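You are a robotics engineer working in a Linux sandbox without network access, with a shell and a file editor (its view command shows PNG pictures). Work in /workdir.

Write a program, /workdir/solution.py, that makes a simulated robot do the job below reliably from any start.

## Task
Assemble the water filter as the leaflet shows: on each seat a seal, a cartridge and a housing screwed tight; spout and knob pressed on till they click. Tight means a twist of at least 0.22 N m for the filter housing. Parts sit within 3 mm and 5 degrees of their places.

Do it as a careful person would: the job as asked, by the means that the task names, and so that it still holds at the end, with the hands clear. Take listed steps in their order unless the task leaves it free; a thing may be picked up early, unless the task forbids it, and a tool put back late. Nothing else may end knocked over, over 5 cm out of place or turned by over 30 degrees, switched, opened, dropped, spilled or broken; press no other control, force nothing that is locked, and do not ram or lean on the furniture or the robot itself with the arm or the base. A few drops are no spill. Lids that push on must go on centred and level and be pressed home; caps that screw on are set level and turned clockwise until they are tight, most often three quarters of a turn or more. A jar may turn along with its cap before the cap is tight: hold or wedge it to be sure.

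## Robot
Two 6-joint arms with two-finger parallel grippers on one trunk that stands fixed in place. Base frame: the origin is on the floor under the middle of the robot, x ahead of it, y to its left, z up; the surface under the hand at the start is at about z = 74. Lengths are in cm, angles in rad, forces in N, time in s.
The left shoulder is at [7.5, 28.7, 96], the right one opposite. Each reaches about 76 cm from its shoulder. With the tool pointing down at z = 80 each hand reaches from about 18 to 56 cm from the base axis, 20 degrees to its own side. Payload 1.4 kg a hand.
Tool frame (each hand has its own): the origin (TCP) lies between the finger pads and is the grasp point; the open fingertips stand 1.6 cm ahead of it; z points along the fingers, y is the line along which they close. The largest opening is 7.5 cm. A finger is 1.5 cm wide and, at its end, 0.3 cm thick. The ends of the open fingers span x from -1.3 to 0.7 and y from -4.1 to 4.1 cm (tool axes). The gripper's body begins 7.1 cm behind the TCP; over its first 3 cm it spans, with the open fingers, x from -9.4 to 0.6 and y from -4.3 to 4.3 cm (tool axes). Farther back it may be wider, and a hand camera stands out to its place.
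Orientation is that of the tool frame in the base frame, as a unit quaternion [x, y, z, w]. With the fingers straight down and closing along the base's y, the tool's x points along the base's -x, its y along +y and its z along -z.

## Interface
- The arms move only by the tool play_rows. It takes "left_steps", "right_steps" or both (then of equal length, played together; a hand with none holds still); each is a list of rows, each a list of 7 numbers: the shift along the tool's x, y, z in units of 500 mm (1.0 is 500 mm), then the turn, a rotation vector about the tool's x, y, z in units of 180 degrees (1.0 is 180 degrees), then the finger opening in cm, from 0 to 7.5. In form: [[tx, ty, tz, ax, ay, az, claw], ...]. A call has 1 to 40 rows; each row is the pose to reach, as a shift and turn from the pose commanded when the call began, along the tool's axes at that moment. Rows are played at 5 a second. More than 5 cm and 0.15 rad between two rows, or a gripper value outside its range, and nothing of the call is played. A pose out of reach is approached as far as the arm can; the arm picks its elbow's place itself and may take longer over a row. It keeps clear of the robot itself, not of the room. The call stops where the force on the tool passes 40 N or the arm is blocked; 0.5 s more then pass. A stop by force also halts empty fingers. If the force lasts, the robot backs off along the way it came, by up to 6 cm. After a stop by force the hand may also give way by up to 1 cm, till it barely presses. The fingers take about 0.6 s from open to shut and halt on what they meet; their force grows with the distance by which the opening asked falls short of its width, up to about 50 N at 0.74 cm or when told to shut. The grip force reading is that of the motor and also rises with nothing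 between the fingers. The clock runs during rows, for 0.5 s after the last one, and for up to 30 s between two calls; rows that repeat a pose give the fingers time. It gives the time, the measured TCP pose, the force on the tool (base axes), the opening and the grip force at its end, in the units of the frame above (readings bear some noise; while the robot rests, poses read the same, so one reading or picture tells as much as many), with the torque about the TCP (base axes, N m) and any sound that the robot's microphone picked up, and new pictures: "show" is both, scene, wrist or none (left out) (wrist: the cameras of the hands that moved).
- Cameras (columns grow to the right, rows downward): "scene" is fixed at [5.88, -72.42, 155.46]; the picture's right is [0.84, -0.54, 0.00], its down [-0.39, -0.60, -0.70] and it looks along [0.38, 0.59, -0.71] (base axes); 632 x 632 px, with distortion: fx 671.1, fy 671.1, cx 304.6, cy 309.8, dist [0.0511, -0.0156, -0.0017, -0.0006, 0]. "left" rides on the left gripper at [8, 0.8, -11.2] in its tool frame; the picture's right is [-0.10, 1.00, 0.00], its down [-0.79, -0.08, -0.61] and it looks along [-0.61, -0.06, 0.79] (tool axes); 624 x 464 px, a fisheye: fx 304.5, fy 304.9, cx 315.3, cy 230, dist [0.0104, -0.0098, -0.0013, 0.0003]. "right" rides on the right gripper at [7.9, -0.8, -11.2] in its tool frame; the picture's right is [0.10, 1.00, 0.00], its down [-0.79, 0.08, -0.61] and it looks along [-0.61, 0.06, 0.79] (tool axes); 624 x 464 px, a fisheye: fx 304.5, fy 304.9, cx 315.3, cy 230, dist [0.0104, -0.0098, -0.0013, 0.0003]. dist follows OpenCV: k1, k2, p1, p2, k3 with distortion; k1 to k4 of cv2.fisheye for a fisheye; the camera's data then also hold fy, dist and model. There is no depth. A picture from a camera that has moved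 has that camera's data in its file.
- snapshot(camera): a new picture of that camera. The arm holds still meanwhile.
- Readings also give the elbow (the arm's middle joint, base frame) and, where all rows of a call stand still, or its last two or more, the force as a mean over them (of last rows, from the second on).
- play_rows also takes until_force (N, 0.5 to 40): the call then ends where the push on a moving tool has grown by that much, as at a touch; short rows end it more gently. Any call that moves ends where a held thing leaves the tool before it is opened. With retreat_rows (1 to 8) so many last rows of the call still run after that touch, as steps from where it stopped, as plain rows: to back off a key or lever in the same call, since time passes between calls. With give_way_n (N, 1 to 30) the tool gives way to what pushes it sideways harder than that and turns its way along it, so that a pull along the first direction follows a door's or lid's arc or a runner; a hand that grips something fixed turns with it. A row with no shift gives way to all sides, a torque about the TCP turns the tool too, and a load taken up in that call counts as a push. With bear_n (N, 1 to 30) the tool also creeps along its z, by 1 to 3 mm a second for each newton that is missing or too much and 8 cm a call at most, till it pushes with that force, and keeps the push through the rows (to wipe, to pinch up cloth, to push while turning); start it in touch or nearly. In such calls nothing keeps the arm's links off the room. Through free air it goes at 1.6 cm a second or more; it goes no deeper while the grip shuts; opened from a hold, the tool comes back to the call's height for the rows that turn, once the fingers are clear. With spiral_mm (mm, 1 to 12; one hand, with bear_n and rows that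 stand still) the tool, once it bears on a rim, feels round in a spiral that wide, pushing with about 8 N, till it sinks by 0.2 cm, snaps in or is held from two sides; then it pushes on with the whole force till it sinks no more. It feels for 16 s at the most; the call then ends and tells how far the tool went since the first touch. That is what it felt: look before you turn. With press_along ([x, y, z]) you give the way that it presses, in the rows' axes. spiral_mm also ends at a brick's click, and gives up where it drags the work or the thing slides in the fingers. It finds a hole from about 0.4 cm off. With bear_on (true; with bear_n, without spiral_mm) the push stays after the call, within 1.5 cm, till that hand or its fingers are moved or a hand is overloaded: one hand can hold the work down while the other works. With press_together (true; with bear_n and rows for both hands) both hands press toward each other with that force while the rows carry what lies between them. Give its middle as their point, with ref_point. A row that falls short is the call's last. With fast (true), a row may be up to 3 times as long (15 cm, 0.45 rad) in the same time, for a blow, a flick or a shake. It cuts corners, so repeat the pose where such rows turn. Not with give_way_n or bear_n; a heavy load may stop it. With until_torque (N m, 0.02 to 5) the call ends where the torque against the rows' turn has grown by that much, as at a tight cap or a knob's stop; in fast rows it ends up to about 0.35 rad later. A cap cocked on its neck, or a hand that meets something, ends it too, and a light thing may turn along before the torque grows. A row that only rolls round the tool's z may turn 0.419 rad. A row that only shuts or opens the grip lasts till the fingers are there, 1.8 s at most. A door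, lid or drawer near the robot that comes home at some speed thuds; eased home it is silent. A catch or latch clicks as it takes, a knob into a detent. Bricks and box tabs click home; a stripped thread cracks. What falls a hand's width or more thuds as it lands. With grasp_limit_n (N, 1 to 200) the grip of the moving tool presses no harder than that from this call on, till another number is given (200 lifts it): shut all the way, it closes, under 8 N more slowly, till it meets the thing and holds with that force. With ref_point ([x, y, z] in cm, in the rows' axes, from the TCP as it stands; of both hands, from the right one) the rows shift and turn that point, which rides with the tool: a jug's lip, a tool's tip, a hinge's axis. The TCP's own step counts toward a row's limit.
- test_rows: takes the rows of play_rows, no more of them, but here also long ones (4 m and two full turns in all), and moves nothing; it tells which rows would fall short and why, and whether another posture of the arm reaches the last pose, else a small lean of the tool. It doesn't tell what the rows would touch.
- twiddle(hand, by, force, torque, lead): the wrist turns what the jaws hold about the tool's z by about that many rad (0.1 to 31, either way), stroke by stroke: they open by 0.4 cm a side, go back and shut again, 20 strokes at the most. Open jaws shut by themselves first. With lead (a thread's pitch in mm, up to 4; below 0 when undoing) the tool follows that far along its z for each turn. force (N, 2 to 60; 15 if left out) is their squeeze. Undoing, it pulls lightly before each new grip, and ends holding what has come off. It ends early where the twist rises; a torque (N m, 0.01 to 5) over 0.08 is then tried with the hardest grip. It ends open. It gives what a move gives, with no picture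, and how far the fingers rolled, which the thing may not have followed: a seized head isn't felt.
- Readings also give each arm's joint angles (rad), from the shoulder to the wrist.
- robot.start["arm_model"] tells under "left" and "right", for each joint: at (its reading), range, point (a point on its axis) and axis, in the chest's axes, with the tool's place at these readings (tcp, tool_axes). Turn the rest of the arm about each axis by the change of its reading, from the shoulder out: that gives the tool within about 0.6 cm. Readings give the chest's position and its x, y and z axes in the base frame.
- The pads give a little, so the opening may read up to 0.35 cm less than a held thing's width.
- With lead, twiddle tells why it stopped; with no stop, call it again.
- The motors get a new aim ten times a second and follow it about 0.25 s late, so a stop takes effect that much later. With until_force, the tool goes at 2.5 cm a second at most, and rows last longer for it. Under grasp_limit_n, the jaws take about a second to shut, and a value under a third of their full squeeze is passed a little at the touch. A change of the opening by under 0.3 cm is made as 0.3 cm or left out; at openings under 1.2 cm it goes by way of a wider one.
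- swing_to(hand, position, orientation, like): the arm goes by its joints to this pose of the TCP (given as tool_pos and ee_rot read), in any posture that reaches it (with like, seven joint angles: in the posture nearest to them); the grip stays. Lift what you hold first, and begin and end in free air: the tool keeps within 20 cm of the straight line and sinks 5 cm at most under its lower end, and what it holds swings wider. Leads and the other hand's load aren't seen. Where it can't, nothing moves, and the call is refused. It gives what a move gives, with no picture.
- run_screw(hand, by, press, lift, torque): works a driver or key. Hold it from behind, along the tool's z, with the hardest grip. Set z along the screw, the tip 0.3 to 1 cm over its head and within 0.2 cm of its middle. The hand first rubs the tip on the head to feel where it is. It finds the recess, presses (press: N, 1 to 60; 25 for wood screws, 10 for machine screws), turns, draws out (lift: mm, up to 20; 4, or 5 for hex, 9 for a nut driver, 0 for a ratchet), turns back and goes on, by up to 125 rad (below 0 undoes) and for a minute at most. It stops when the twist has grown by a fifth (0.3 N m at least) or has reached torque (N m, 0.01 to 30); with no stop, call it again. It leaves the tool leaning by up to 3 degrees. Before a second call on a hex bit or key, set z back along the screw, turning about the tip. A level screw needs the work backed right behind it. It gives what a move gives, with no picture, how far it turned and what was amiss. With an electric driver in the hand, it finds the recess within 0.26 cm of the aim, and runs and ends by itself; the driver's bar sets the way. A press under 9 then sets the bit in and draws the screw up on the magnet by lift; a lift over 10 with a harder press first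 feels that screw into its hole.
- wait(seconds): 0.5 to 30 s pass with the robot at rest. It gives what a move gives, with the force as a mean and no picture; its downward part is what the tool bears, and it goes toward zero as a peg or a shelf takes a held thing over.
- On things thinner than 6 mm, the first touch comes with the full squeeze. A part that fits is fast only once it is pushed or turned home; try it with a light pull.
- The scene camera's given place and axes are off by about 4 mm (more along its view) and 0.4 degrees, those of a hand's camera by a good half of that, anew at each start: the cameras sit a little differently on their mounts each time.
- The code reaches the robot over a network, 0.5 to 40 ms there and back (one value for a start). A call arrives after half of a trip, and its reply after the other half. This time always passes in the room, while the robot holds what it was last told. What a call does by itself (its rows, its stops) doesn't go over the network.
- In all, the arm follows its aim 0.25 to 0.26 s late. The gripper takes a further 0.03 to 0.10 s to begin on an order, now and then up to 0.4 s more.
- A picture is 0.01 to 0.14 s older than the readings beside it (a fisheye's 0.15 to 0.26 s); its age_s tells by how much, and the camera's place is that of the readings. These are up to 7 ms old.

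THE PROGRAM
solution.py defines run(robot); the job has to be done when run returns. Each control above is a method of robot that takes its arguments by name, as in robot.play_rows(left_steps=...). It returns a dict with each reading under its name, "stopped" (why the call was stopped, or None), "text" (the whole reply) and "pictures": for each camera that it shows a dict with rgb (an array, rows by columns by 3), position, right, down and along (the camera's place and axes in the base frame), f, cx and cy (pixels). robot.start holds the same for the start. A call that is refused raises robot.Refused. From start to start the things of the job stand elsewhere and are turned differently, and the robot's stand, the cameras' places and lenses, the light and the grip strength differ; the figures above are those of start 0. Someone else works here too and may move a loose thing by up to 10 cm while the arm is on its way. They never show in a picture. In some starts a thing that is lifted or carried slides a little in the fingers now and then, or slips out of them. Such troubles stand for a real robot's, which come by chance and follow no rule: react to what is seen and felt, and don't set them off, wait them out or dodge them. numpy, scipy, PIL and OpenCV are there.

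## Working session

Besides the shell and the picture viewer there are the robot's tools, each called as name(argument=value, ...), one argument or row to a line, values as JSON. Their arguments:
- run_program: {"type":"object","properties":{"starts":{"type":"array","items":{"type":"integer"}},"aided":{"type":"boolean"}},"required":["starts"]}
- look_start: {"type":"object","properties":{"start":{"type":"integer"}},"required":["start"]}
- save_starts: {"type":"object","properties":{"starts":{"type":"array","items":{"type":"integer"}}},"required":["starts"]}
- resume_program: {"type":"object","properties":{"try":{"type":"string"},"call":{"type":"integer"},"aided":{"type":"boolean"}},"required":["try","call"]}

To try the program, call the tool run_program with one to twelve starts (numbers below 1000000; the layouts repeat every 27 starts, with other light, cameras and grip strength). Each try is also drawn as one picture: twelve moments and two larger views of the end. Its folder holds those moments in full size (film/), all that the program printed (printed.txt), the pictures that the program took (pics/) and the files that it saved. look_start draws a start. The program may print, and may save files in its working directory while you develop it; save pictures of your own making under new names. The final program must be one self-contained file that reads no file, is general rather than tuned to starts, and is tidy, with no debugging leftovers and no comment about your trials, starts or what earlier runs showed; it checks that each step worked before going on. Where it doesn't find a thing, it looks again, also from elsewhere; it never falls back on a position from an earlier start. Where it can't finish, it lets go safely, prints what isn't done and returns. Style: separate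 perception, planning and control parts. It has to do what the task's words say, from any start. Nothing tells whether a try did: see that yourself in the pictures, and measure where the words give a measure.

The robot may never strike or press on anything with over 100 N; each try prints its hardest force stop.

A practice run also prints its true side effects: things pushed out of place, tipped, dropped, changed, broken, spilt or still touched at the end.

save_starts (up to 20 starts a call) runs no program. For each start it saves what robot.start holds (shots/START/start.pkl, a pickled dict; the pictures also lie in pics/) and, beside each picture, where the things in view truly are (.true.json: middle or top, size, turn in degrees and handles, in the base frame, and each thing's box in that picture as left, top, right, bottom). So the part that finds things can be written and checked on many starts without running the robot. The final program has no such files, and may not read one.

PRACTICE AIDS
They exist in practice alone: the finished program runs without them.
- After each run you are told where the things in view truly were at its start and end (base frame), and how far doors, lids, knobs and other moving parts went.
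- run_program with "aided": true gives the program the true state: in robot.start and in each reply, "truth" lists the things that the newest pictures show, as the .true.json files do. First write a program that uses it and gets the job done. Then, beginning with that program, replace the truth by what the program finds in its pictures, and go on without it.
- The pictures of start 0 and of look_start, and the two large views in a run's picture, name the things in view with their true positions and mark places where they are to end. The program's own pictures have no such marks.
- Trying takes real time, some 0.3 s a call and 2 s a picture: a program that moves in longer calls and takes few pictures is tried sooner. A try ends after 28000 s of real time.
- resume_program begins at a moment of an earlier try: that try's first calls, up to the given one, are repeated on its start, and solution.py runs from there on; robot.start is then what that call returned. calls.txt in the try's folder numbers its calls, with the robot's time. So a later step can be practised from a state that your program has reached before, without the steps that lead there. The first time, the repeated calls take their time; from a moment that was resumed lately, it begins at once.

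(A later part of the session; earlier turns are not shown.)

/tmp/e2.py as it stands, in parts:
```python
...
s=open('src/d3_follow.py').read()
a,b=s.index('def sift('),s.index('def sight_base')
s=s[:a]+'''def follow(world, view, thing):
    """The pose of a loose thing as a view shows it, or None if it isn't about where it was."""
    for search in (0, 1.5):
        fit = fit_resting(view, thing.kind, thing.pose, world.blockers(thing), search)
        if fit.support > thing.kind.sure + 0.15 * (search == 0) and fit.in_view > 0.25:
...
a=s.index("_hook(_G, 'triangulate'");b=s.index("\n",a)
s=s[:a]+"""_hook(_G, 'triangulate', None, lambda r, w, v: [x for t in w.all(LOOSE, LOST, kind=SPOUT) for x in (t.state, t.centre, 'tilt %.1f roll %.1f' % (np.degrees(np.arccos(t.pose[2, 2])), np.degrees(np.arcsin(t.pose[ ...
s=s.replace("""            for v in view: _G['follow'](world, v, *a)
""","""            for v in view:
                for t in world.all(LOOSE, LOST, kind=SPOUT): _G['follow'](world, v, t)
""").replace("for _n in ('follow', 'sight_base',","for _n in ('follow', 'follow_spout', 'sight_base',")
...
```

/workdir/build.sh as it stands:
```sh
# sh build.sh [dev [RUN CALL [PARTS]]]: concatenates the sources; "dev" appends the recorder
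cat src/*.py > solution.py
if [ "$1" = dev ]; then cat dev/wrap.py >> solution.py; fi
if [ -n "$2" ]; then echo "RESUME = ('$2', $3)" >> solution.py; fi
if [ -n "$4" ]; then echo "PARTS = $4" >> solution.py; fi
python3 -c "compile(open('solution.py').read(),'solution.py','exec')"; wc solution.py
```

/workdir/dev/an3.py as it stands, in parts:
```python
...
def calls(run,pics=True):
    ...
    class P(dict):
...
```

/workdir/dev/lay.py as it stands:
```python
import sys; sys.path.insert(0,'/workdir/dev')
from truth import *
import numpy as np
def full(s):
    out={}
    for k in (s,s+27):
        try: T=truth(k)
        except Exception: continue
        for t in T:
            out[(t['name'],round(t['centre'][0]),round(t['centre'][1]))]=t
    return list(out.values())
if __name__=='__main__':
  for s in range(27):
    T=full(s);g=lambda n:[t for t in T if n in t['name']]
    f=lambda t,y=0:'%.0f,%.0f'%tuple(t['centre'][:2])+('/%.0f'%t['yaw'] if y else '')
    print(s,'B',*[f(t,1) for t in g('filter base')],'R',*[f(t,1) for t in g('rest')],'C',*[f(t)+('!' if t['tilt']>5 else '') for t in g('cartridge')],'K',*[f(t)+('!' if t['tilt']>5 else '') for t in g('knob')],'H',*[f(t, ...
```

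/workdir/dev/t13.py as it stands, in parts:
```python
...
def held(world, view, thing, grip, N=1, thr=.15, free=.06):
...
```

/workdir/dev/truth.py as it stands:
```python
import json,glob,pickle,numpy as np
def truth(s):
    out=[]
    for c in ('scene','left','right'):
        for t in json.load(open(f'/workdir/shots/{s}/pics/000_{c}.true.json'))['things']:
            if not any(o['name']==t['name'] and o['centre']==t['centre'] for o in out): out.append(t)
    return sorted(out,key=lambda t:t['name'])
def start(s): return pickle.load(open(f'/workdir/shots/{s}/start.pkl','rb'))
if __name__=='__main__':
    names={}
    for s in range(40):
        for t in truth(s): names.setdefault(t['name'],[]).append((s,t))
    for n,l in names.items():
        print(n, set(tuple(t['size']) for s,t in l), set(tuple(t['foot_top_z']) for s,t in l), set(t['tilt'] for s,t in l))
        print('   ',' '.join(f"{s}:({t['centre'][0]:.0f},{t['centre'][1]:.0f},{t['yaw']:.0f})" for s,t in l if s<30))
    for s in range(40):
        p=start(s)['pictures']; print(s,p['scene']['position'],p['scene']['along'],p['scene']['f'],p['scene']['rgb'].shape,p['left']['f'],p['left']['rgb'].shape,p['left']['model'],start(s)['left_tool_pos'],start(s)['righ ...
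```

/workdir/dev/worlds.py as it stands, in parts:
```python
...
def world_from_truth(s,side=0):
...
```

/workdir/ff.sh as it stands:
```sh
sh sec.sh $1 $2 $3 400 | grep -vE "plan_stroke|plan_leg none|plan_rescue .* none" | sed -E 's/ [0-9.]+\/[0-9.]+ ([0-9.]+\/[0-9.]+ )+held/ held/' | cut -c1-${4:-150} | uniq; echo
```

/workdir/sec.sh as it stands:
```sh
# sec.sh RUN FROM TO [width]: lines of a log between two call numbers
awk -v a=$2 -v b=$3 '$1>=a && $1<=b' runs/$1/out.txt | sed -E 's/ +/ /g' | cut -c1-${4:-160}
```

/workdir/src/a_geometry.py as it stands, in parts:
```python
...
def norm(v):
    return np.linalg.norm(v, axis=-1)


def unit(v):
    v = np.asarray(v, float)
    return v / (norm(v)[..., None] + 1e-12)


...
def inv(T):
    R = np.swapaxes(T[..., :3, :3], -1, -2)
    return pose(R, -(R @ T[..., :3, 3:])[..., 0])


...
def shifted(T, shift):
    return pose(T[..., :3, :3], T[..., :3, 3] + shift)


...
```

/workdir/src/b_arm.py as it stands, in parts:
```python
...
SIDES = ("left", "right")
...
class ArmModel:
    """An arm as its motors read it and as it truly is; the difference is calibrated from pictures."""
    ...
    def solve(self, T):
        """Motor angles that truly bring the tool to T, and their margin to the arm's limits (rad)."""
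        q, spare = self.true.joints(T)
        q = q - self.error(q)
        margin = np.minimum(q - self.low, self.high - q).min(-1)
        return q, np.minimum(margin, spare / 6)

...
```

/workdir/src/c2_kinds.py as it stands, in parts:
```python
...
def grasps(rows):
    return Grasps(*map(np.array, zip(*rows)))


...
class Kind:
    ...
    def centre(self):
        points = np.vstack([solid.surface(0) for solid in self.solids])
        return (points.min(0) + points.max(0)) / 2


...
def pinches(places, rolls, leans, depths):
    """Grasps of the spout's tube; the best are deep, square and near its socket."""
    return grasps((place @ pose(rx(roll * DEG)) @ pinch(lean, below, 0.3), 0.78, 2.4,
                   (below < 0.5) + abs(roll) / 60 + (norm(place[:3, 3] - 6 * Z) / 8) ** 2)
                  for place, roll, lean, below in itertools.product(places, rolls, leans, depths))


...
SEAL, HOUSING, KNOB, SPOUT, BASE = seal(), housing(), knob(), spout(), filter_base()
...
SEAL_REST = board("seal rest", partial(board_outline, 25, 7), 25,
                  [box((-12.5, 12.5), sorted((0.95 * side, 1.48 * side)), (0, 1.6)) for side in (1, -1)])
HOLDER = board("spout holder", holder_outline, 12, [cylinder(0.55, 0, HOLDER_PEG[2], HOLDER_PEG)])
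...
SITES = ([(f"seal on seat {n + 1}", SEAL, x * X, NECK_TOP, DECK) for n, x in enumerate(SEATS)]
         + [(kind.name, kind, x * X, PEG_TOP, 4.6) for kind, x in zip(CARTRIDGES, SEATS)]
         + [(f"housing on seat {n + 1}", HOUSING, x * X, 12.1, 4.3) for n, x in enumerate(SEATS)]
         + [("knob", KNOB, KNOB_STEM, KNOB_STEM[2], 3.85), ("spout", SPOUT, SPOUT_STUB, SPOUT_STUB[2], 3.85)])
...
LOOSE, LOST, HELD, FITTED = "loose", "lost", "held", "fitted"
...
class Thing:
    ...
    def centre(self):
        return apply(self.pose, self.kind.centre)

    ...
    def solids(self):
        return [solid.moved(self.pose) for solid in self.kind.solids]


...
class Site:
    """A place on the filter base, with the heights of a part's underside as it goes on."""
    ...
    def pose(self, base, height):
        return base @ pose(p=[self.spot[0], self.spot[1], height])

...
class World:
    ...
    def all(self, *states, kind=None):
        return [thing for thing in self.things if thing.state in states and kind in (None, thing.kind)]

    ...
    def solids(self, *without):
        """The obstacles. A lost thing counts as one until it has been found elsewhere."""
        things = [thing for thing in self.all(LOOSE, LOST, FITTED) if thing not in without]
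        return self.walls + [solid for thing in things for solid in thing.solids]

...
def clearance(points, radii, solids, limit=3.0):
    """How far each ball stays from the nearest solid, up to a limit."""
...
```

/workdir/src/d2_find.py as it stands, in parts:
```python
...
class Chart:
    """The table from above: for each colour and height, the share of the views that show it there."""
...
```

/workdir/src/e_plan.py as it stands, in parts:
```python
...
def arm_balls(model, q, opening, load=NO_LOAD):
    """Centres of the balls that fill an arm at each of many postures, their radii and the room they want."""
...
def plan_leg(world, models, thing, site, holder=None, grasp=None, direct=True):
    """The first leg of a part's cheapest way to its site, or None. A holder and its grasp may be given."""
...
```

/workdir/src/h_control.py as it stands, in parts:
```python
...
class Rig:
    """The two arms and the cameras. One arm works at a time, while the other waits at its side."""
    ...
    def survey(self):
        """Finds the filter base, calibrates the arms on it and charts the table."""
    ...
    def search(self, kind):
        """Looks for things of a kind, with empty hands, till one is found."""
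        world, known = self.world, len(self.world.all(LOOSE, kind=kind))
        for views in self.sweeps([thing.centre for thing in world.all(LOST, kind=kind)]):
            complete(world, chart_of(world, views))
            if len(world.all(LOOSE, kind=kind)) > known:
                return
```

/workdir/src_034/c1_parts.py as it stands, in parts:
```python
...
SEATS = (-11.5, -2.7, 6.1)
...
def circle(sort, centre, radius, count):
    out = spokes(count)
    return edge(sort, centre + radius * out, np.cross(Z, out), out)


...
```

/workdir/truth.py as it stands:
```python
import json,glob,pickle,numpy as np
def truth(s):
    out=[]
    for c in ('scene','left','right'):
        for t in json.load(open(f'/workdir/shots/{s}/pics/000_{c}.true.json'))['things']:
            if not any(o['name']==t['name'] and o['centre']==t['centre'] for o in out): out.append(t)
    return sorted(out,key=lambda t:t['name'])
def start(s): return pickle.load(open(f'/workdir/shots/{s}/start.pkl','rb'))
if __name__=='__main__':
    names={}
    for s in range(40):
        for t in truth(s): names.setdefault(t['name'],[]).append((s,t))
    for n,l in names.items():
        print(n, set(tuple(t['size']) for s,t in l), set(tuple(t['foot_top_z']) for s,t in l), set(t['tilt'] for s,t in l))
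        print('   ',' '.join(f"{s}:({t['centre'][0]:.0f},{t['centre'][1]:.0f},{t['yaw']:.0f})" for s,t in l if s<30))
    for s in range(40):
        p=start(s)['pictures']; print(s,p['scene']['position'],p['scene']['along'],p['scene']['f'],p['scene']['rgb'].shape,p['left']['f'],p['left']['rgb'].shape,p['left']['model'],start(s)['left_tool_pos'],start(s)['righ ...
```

```bash
cd /workdir && cat > /tmp/a.py <<'E'
exec(open('/workdir/dev/an3.py').read());exec(open('/workdir/dev/worlds.py').read())
for N in range(27):
    w=world_from_truth(N);st=start(N);ms={s:ArmModel(st,s) for s in SIDES}
    sp=w.all(LOOSE,kind=SPOUT)[0]
    w.things=[t for t in w.things if t.kind in(BASE,SPOUT,HOLDER,SEAL_REST)]+[Thing(HOUSING,w.base.pose@pose(p=[x,0,3.6]),FITTED) for x in SEATS]
    t=time.process_time();leg=plan_leg(w,ms,sp,Site(*SITES[-1]));t=time.process_time()-t
    if not leg: print(N,'none');continue
    g=inv(sp.pose)@leg.take;i=np.argmin(abs(SPOUT.grasps.poses-g).max((1,2)))
    m=ms[leg.side];P,R,_=arm_balls(m,m.solve(shifted(leg.take,-.25*Z))[0],2.4);c=clearance(P,R,w.solids(sp))
    print(N,leg.side,'%.1f'%leg.price,sp.centre,'roll %.0f'%np.degrees(np.arcsin(sp.pose[2,0])),'g',i,'price %.2f'%SPOUT.grasps.price[i],'askew %.0f'%np.degrees(np.arcsin(leg.take[2,1])),'clear %.2f'%c.min(),P[c.argmin()],bool(leg.stop.site),'%.1fs'%t)
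E
python3 /tmp/a.py
```

```text
0 right 3.6 [ 39.91 -38.28  75.  ] roll 0 g 2 price 0.00 askew 0 clear 0.19 [ 35.93 -41.09  74.34] True 0.9s
1 right 6.6 [ 69.22 -17.2   75.  ] roll 0 g 659 price 0.40 askew 24 clear -0.34 [ 65.23 -14.88  73.81] True 0.8s
2 right 7.0 [62.01 -9.98 75.5 ] roll 0 g 733 price 0.41 askew 24 clear 0.02 [ 59.85 -12.99  74.17] False 1.3s
3 right 1.2 [ 49.22 -17.1   75.  ] roll 0 g 0 price 0.00 askew 0 clear 0.20 [ 48.03 -14.31  74.35] True 0.1s
4 right 5.3 [ 61.69 -39.02  75.8 ] roll 0 g 48 price 0.00 askew 0 clear 0.52 [ 64.16 -39.21  75.4 ] False 0.9s
5 right 5.3 [ 50.49 -43.42  75.  ] roll 0 g 44 price 0.00 askew 0 clear 0.18 [ 54.63 -40.83  74.33] False 0.9s
6 right 5.3 [ 59.91 -24.62  75.  ] roll 0 g 46 price 0.00 askew 0 clear 0.20 [ 61.47 -22.02  74.35] False 0.9s
7 right 5.3 [ 62.88 -17.89  75.8 ] roll 0 g 12 price 0.00 askew 0 clear 0.67 [ 65.4  -21.56  74.82] False 0.9s
8 right 1.8 [ 43.58 -21.89  75.9 ] roll 0 g 0 price 0.00 askew 0 clear 1.08 [ 52.65 -10.87  86.82] True 0.1s
9 right 2.5 [ 49.18 -38.59  75.8 ] roll 0 g 72 price 0.01 askew 0 clear -0.20 [ 52.62 -41.13  74.95] True 0.1s
10 right 9.2 [ 72.92 -21.21  75.2 ] roll 0 g 374 price 1.58 askew -3 clear 0.48 [ 70.37 -26.67  75.63] False 1.3s
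11 right 5.3 [ 66.51 -31.62  75.2 ] roll 0 g 50 price 0.00 askew 0 clear 0.07 [ 68.53 -29.53  74.22] False 0.8s
12 right 5.3 [ 53.32 -19.42  75.7 ] roll 0 g 42 price 0.00 askew 0 clear 0.04 [ 54.4  -16.91  75.19] False 0.9s
13 right 8.2 [ 68.22 -24.71  75.1 ] roll 0 g 518 price 1.46 askew -1 clear 0.28 [ 67.61 -30.02  74.43] False 1.4s
14 right 2.1 [ 37.08 -40.5   75.  ] roll 0 g 72 price 0.01 askew 0 clear 0.12 [ 40.97 -42.3   74.27] True 0.1s
15 right 5.3 [ 57.59 -28.08  75.7 ] roll 0 g 8 price 0.00 askew 0 clear 0.61 [ 57.14 -32.49  74.76] False 0.9s
16 right 5.3 [ 59.78 -24.42  75.2 ] roll 0 g 48 price 0.00 askew 0 clear 0.07 [ 64.45 -23.3   74.22] False 0.9s
17 right 2.8 [ 52.32 -34.82  75.6 ] roll 0 g 72 price 0.01 askew 0 clear -0.16 [ 52.43 -32.8   74.99] True 0.8s
18 right 4.2 [ 33.12 -27.09  74.4 ] roll 0 g 1 price 1.00 askew 0 clear -0.15 [ 28.29 -26.81  74.  ] True 0.8s
19 right 5.3 [54.62 -1.21 75.  ] roll 0 g 46 price 0.00 askew 0 clear 0.20 [54.98  1.8  74.35] False 0.8s
20 right 5.1 [ 48.12 -43.89  75.  ] roll 0 g 658 price 0.40 askew 24 clear -0.33 [ 43.55 -43.34  73.82] True 0.8s
21 right 2.1 [ 36.22 -41.3   75.  ] roll 0 g 72 price 0.01 askew 0 clear 0.12 [ 32.36 -39.44  74.27] True 0.1s
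22 right 5.3 [ 65.39 -23.18  75.7 ] roll 0 g 14 price 0.00 askew 0 clear 1.05 [ 66.01 -27.66  75.2 ] False 0.9s
23 right 4.4 [ 46.32 -48.28  75.  ] roll 0 g 6 price 0.00 askew 0 clear 0.09 [ 44.17 -47.59  74.24] False 0.8s
24 right 3.0 [ 50.52 -31.89  76.2 ] roll 0 g 657 price 0.40 askew 24 clear 0.92 [ 45.95 -31.35  75.07] True 0.8s
25 right 4.4 [ 61.38 -28.58  75.6 ] roll 0 g 12 price 0.00 askew 0 clear 0.76 [ 62.51 -32.93  74.91] False 0.8s
26 right 2.1 [ 52.28 -25.    75.4 ] roll 0 g 72 price 0.01 askew 0 clear 0.52 [ 56.46 -25.95  74.67] True 0.1s
```

```bash
cd /workdir && sed -i 's|(below < 0.5) + abs(roll) / 60|(below < 0.5) + abs(roll) / 30|' src/c2_kinds.py && python3 /tmp/a.py | awk '$0 !~ /askew 0 /' ; ls runs/034_start104/s*.pkl runs/034_start106/s*.pkl runs/034_start108/s*.pkl runs/034_start105/s*.pkl | tr '\n' ' ' | sed 's|runs/034_start||g'; sh build.sh dev 034_start104 40 2
```

```text
1 right 7.4 [ 69.22 -17.2   75.  ] roll 0 g 659 price 0.80 askew 24 clear -0.34 [ 65.23 -14.88  73.81] True 0.8s
2 right 7.8 [62.01 -9.98 75.5 ] roll 0 g 733 price 0.81 askew 24 clear 0.02 [ 59.85 -12.99  74.17] False 1.2s
10 right 9.2 [ 72.92 -21.21  75.2 ] roll 0 g 374 price 1.58 askew -3 clear 0.48 [ 70.37 -26.67  75.63] False 1.4s
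13 right 8.2 [ 68.22 -24.71  75.1 ] roll 0 g 518 price 1.46 askew -1 clear 0.28 [ 67.61 -30.02  74.43] False 1.5s
24 right 3.8 [ 50.52 -31.89  76.2 ] roll 0 g 657 price 0.80 askew 24 clear 0.92 [ 45.95 -31.35  75.07] True 0.9s
104/s012.pkl 104/s025.pkl 104/s026.pkl 104/s040.pkl 104/s107.pkl 104/s142.pkl 104/s321.pkl 104/s343.pkl 104/s362.pkl 104/s378.pkl 104/s396.pkl 104/s446.pkl 104/s462.pkl 104/s481.pkl 104/s493.pkl 104/s504.pkl 104/s516.pkl 104/s527.pkl 104/s542.pkl 104/s558.pkl 104/s573.pkl 104/s580.pkl 104/s615.pkl 105/s012.pkl 105/s025.pkl 105/s026.pkl 105/s040.pkl 105/s041.pkl 105/s054.pkl 105/s069.pkl 105/s089.pkl 105/s104.pkl 105/s121.pkl 105/s137.pkl 105/s182.pkl 105/s199.pkl 105/s239.pkl 105/s256.pkl 105/s296.pkl 105/s311.pkl 105/s318.pkl 106/s012.pkl 106/s025.pkl 106/s034.pkl 106/s050.pkl 106/s051.pkl 106/s065.pkl 106/s087.pkl 106/s105.pkl 106/s108.pkl 106/s124.pkl 106/s143.pkl 106/s184.pkl 106/s200.pkl 106/s248.pkl 106/s264.pkl 106/s271.pkl 106/s304.pkl 108/s012.pkl 108/s025.pkl 108/s026.pkl 108/s040.pkl 108/s041.pkl 108/s055.pkl 108/s056.pkl 108/s074.pkl 108/s094.pkl 108/s109.pkl 108/s126.pkl 108/s170.pkl 108/s184.pkl 108/s230.pkl 108/s255.pkl 108/s298.pkl 108/s313.pkl 108/s320.pkl   2819  17659 136941 solution.py
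```

resume_program(
  try="034_start104",
  call=40,
  aided=true,
)

```text
start 104: the program ran to its end; ended at 190 s after 23 calls; force stops 0; side effects: none; picture: runs/035_start104/film.png
truly, at the start (base frame, cm): water filter base middle [58.5, -4.3, 77.3], turned 89.0 degrees; sealing ring middle [44.3, 0.7, 75.8], turned -99.0 degrees; white sediment cartridge middle [44.9, 19.4, 77.8], turned 105.0 degrees; sealing ring middle [43.0, -7.7, 75.8], turned -99.0 degrees; black carbon cartridge middle [51.8, 30.5, 77.8], turned -32.0 degrees; sealing ring middle [41.7, -16.1, 75.8], turned -99.0 degrees; orange mineral cartridge middle [67.7, 20.1, 77.8], turned -75.0 degrees; filter housing middle [66.5, -34.0, 76.8], turned -7.0 degrees; filter housing middle [42.4, -33.0, 76.8], turned 66.0 degrees; filter housing middle [29.7, -17.9, 76.8], turned -11.0 degrees; swivel spout middle [46.3, -48.3, 75.0], turned 43.0 degrees; tap knob middle [48.1, 12.8, 74.9], turned 68.0 degrees; seal rest middle [43.0, -7.7, 74.8], turned -99.0 degrees; spout holder middle [55.7, -34.0, 75.5], turned -82.0 degrees
truly, at the end (base frame, cm): water filter base middle [58.5, -4.3, 77.3], turned 89.0 degrees; sealing ring middle [58.7, 2.8, 77.8], turned -6.0 degrees; white sediment cartridge middle [44.9, 19.4, 77.8], turned 105.0 degrees; sealing ring middle [58.5, -5.9, 77.8], turned 171.0 degrees; black carbon cartridge middle [51.8, 30.5, 77.8], turned -32.0 degrees; sealing ring middle [58.3, -14.9, 77.8], turned 156.0 degrees; orange mineral cartridge middle [67.7, 20.1, 77.8], turned -75.0 degrees; filter housing middle [66.5, -34.0, 76.8], turned -7.0 degrees; filter housing middle [42.4, -33.0, 76.8], turned 66.0 degrees; filter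 housing middle [29.7, -17.9, 76.8], turned -11.0 degrees; swivel spout middle [46.3, -48.3, 75.0], turned 43.0 degrees; tap knob middle [48.1, 12.8, 74.9], turned 68.0 degrees; seal rest middle [43.0, -7.7, 74.8], turned -99.0 degrees; leaflet middle [82.5, -2.0, 87.3], turned -90.0 degrees; spout holder middle [55.7, -34.0, 75.5], turned -82.0 degrees
```

```bash
cd /workdir && sh ff.sh 035_start104 40 70 150 | grep -v "sight_base\|fit_held\|follow"; cat > /tmp/a.py <<'E'
exec(open('/workdir/dev/an3.py').read())
import re
rows=[]
for run in sorted(glob.glob('/workdir/runs/03[04]_*')):
    T=open(run+'/out.txt').read().split('\n')
    for i,l in enumerate(T):
        if '-- settle_seal' not in l: continue
        lag=[x for x in T[i-4:i] if 'let_go' in x];fs=[x for x in T[i:i+8] if 'fit_seated' in x];held=[x for x in T[i-6:i] if 'held at' in x]
        if not(lag and fs and held) or 'NONE' in fs[0]: continue
        f=lambda s:np.array(s.split(),float)
        h=re.search(r'held at \[(.*?)\] tilt \[(.*?)\] \| T \[(.*?)\] tilt (\d+)',held[-1]);s=re.search(r'fit_seated \[(.*?)\] tilt \[(.*?)\].*T \[(.*?)\] tilt (\d+)',fs[0])
        if not(h and s): continue
        H,ht,HT=f(h[1]),f(h[2]),f(h[3]);seat=min(SEATS,key=lambda x:abs(x-H[0]))*X;away=unit(np.r_[ht,0]);side=np.cross(Z,away)
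        ST=f(s[3])-seat;w=[x for x in T[i-14:i] if 'plan_leg' in x][-1].split()
        rows.append((int(s[4])>4,'%s %3s %s %s | believed %.2f %.2f z%.2f t%2.0f | true %.2f %.2f z%.2f t%2s | lag %s | end %.2f %.2f z%.2f t%s'%(run[-8:],l[:3],w[2][0],w[-1],(H-seat)@away,(H-seat)@side,H[2],norm(ht),(HT-seat)@away,(HT-seat)@side,HT[2],h[4],lag[0].split('lag')[1],ST@away,ST@side,ST[2],s[4])))
for b in (1,0):
    R=[r for k,r in rows if k==b];print(len(R));print('\n'.join(R[:26 if b else 14]))
E
python3 /tmp/a.py
```

```text
 40 base [58.14 -3.26 74.5] 88.4 [0, 0] lacks []
 40 bring_forward
 40 ===== seal on seat 1 t127 cpu1
 40 -- settle_seal t127
 41 fit_seated [0.26 -0.37 3.61] tilt [15. -7.] yaw 165 0.97/0.91 0.97/0.91 0.99/0.90 | T [-11. -0.17 3.94] tilt 19 yaw 67 
 41 plan_touch push 1.2 [0.46 0.89 0.] lean29 
 45 slide 1 lag [0.12 0.2 0.03] F [2.1 1.6 1.2] 
 46 press 4 N clicks 0 
 47 slide 1 lag [-0.12 -0.05 -0.2] F [-1.4 -0.3 -0.3] 
 49 fit_seated [-0.08 -0.04 3.01] tilt [-1. 2.] yaw 165 0.84/0.80 0.84/0.80 0.84/0.80 | T [-11.6 0.01 3.04] tilt 0 yaw 67 
 49 ===== seal on seat 2 t150 cpu2
 49 plan_leg right 0.4 [42.63 -7.52 75.78] lean29 o1.3 -> site lean30 
 51 pick_up t155
 54 shut w0.46 of 0.47 
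 55 plan_leg right 0.1 [42.58 -7.1 80.04] lean30 o1.3 -> site lean30 
 56 put_on t172
 60 let_go lag [0.15 0.17 0.12]
 62 -- settle_seal t186
 63 fit_seated [-0. -0.13 2.99] tilt [0. 1.] yaw -179 0.96/0.65 0.96/0.65 0.96/0.65 | T [-2.6 -0.03 3.04] tilt 0 yaw 81 
 63 end t190 cpu3
Traceback (most recent call last):
  File "/tmp/a.py", line 14, in <module>
    ST=f(s[3])-seat;w=[x for x in T[i-14:i] if 'plan_leg' in x][-1].split()
                      ~~~~~~~~~~~~~~~~~~~~~~~~~~~~~~~~~~~~~~~~~^^^^
IndexError: list index out of range
```

```bash
cd /workdir && sed -i "s/T\[i-14:i\] if 'plan_leg'/T[:i] if 'plan_leg'/" /tmp/a.py && python3 /tmp/a.py
```

```text
22
_start28  64 r lean22 | believed 0.42 0.13 z4.66 t10 | true 0.50 -0.07 z4.74 t11 | lag  [0.09 -0.09 0.05] | end 0.44 -0.26 z3.94 t18
_start30  51 l lean39 | believed 0.53 -0.13 z4.95 t11 | true 0.44 -0.30 z5.04 t11 | lag  [0.04 -0.08 -0.14] | end -0.32 -0.04 z3.94 t17
_start32  36 l lean23 | believed 0.50 0.08 z4.71 t11 | true 0.57 -0.10 z4.84 t11 | lag  [-0.02 -0.12 0.05] | end 0.01 -0.14 z3.84 t15
_start32  55 l lean33 | believed 0.35 0.05 z4.71 t11 | true 0.40 -0.09 z4.84 t11 | lag  [-0.08 -0.24 0.09] | end 0.40 -0.09 z3.94 t18
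_start35  63 r lean40 | believed 0.48 0.02 z4.72 t10 | true 0.41 -0.01 z4.74 t10 | lag  [-0. 0.18 0.04] | end 0.11 0.06 z3.84 t16
_start37  43 l lean17 | believed 0.35 0.03 z4.65 t11 | true 0.40 -0.05 z4.74 t11 | lag  [0.07 -0.1 0.03] | end -0.12 -0.33 z3.94 t17
_start41  25 l lean19 | believed 0.49 0.02 z4.45 t11 | true 0.48 -0.01 z4.54 t11 | lag  [-0.07 -0.14 0.06] | end 0.07 -0.19 z3.94 t17
_start41  55 l lean15 | believed 0.48 0.04 z4.73 t10 | true 0.57 0.11 z4.74 t11 | lag  [0.13 -0.09 0.14] | end -0.33 0.29 z4.04 t19
_start43  24 l lean15 | believed 0.38 0.10 z4.94 t10 | true 0.49 0.19 z5.04 t11 | lag  [-0.11 0.12 -0.05] | end -0.10 0.08 z3.84 t15
_start43  55 l lean14 | believed 0.45 -0.03 z4.73 t12 | true 0.55 0.09 z4.84 t12 | lag  [-0.22 -0.01 -0.01] | end -0.25 0.08 z3.84 t16
start101  40 l lean17 | believed 0.52 -0.19 z4.64 t 5 | true 0.47 -0.26 z4.84 t 6 | lag  [0.12 -0.1 0.3] | end -0.64 -0.06 z4.04 t19
start102  40 r lean14 | believed 0.32 0.07 z4.60 t 5 | true 0.30 0.13 z4.74 t 5 | lag  [0.21 0.05 0.19] | end -0.10 -0.07 z3.74 t14
start103  26 l lean15 | believed 0.48 0.02 z4.69 t 7 | true 0.40 -0.07 z4.84 t 7 | lag  [0.12 0.02 0.23] | end -0.52 0.02 z3.94 t18
start103  61 l lean20 | believed 0.43 0.09 z4.68 t 6 | true 0.46 -0.13 z4.84 t 6 | lag  [-0.06 0.01 0.29] | end -0.12 -0.15 z3.84 t15
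start104  40 r lean21 | believed 0.51 0.11 z4.65 t 7 | true 0.51 -0.03 z4.74 t 7 | lag  [0.09 0.09 0.36] | end -0.51 -0.14 z3.94 t19
start104 107 r lean22 | believed 0.43 0.03 z4.71 t 7 | true 0.42 0.05 z4.84 t 7 | lag  [-0.57 -0.2 0.22] | end -0.12 -0.29 z3.94 t17
start105  54 l lean21 | believed 0.45 -0.06 z4.88 t 7 | true 0.36 -0.17 z5.04 t 7 | lag  [0.06 -0.06 0.14] | end -0.46 -0.12 z3.94 t18
start106  25 l lean11 | believed 0.49 -0.20 z4.55 t 4 | true 0.44 -0.35 z4.74 t 5 | lag  [-0.03 -0.05 0.06] | end -0.25 0.08 z3.84 t15
start106  65 l lean22 | believed 0.42 0.06 z4.98 t 7 | true 0.48 -0.21 z5.14 t 8 | lag  [-0.05 -0.29 -0.15] | end 0.03 -0.21 z3.84 t16
start110  55 r lean19 | believed 0.48 0.03 z4.76 t 6 | true 0.47 0.16 z4.84 t 6 | lag  [-0.05 0.09 0.] | end -0.22 0.28 z3.94 t18
start111  26 r lean36 | believed 0.49 -0.15 z4.73 t 8 | true 0.46 -0.33 z4.84 t 7 | lag  [-0. 0. 0.16] | end -0.54 -0.29 z4.04 t19
start111  76 l lean46 | believed 0.43 -0.03 z4.77 t 9 | true 0.37 -0.23 z4.84 t 9 | lag  [-0.06 -0.15 0.27] | end -0.33 -0.17 z3.94 t18
50
_start27  25 r lean22 | believed 0.46 -0.09 z4.57 t11 | true 0.47 0.10 z4.74 t11 | lag  [0.03 0.15 0.21] | end 0.03 0.02 z3.04 t0
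_start27  37 r lean22 | believed 0.49 0.04 z4.80 t11 | true 0.57 -0.09 z4.94 t11 | lag  [0.18 -0.04 0.2] | end -0.01 -0.03 z3.04 t0
_start27  51 l lean17 | believed 0.42 0.07 z4.58 t11 | true 0.46 0.02 z4.64 t11 | lag  [-0.19 0.02 0.01] | end -0.08 0.03 z3.04 t0
_start28  37 r lean17 | believed 0.46 0.06 z4.78 t11 | true 0.48 0.26 z4.94 t10 | lag  [-0.03 0.11 0.03] | end 0.02 0.06 z3.04 t0
_start28  51 l lean18 | believed 0.37 0.17 z4.65 t11 | true 0.53 -0.06 z4.94 t11 | lag  [0.01 -0.15 0.13] | end 0.03 -0.12 z3.04 t0
_start29  24 r lean15 | believed 0.39 -0.12 z4.43 t10 | true 0.33 -0.31 z4.64 t11 | lag  [0.19 0.21 0.06] | end -0.10 0.03 z3.04 t0
_start29  38 l lean20 | believed 0.30 -0.08 z4.46 t10 | true 0.34 -0.11 z4.54 t11 | lag  [0. -0.14 0.06] | end -0.03 0.10 z3.04 t0
_start29  51 r lean19 | believed 0.37 -0.02 z4.30 t10 | true 0.43 0.12 z4.44 t11 | lag  [0.06 0.19 0.12] | end -0.12 -0.08 z3.04 t0
_start30  24 r lean39 | believed 0.32 0.10 z4.96 t11 | true 0.27 -0.15 z5.04 t11 | lag  [0.29 -0.24 0.18] | end -0.12 -0.03 z3.04 t0
_start30  37 r lean46 | believed 0.42 0.06 z4.50 t11 | true 0.52 0.12 z4.54 t11 | lag  [0.02 0.08 0.03] | end -0.11 0.06 z3.04 t0
_start32  85 r lean32 | believed 0.29 0.04 z4.64 t11 | true 0.32 0.17 z4.74 t11 | lag  [0.12 0.1 0.15] | end -0.10 0.01 z3.04 t0
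_start34  24 l lean15 | believed 0.51 0.04 z4.40 t11 | true 0.52 0.19 z4.44 t11 | lag  [-0.16 0.05 0.18] | end -0.08 0.00 z3.04 t0
_start34  37 l lean22 | believed 0.49 -0.02 z4.70 t10 | true 0.56 -0.12 z4.84 t11 | lag  [-0.11 -0.12 0.05] | end -0.03 0.01 z3.04 t0
_start34  50 l lean32 | believed 0.36 -0.04 z4.66 t11 | true 0.35 0.13 z4.74 t11 | lag  [0.03 0.12 0.19] | end 0.01 0.02 z3.04 t0
```

```bash
cd /workdir && sh build.sh dev && cat > /tmp/a.py <<'E'
exec(open('/workdir/dev/an3.py').read())
# the survey's map against the false finds
from types import SimpleNamespace as NS
for run,false in (('034_start108',[76.14,-29.32]),('034_start105',[74.56,-23.43])):
    L=calls(run)
    class R:
        Refused=Exception;start=L[0][2];n=0
        def play_rows(s,**k): s.n+=1;return L[s.n][2]
        snapshot=play_rows
    rig=Rig(R());rig.survey();c=Chart([]);i=np.unravel_index(norm(c.points[...,:2]-false).argmin(),c.points.shape[:2])
    print(run,rig.world.on_table[i],rig.world.on_table.mean(),[t.kind.name for t in rig.world.things if not rig.world.on_table[np.unravel_index(norm(c.points[...,:2]-t.centre[:2]).argmin(),c.points.shape[:2])]])
    I=np.uint8(np.dstack([rig.world.on_table*120+c.in_reach*80]*3));cv2.circle(I,(int(i[1]),int(i[0])),2,(0,0,255),-1)
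    for t in rig.world.things: j=np.unravel_index(norm(c.points[...,:2]-t.centre[:2]).argmin(),c.points.shape[:2]);cv2.circle(I,(int(j[1]),int(j[0])),2,(0,160,0),-1)
    ims=globals().get('ims',[])+[cv2.resize(I[::-1,::-1],None,fx=2,fy=2)]
cv2.imwrite('/workdir/v/a.png',np.hstack(ims))
E
python3 /tmp/a.py
```

```text
  2817  17652 136901 solution.py
034_start108 False 0.6717720847014412 []
034_start105 False 0.7174259255618254 []
```

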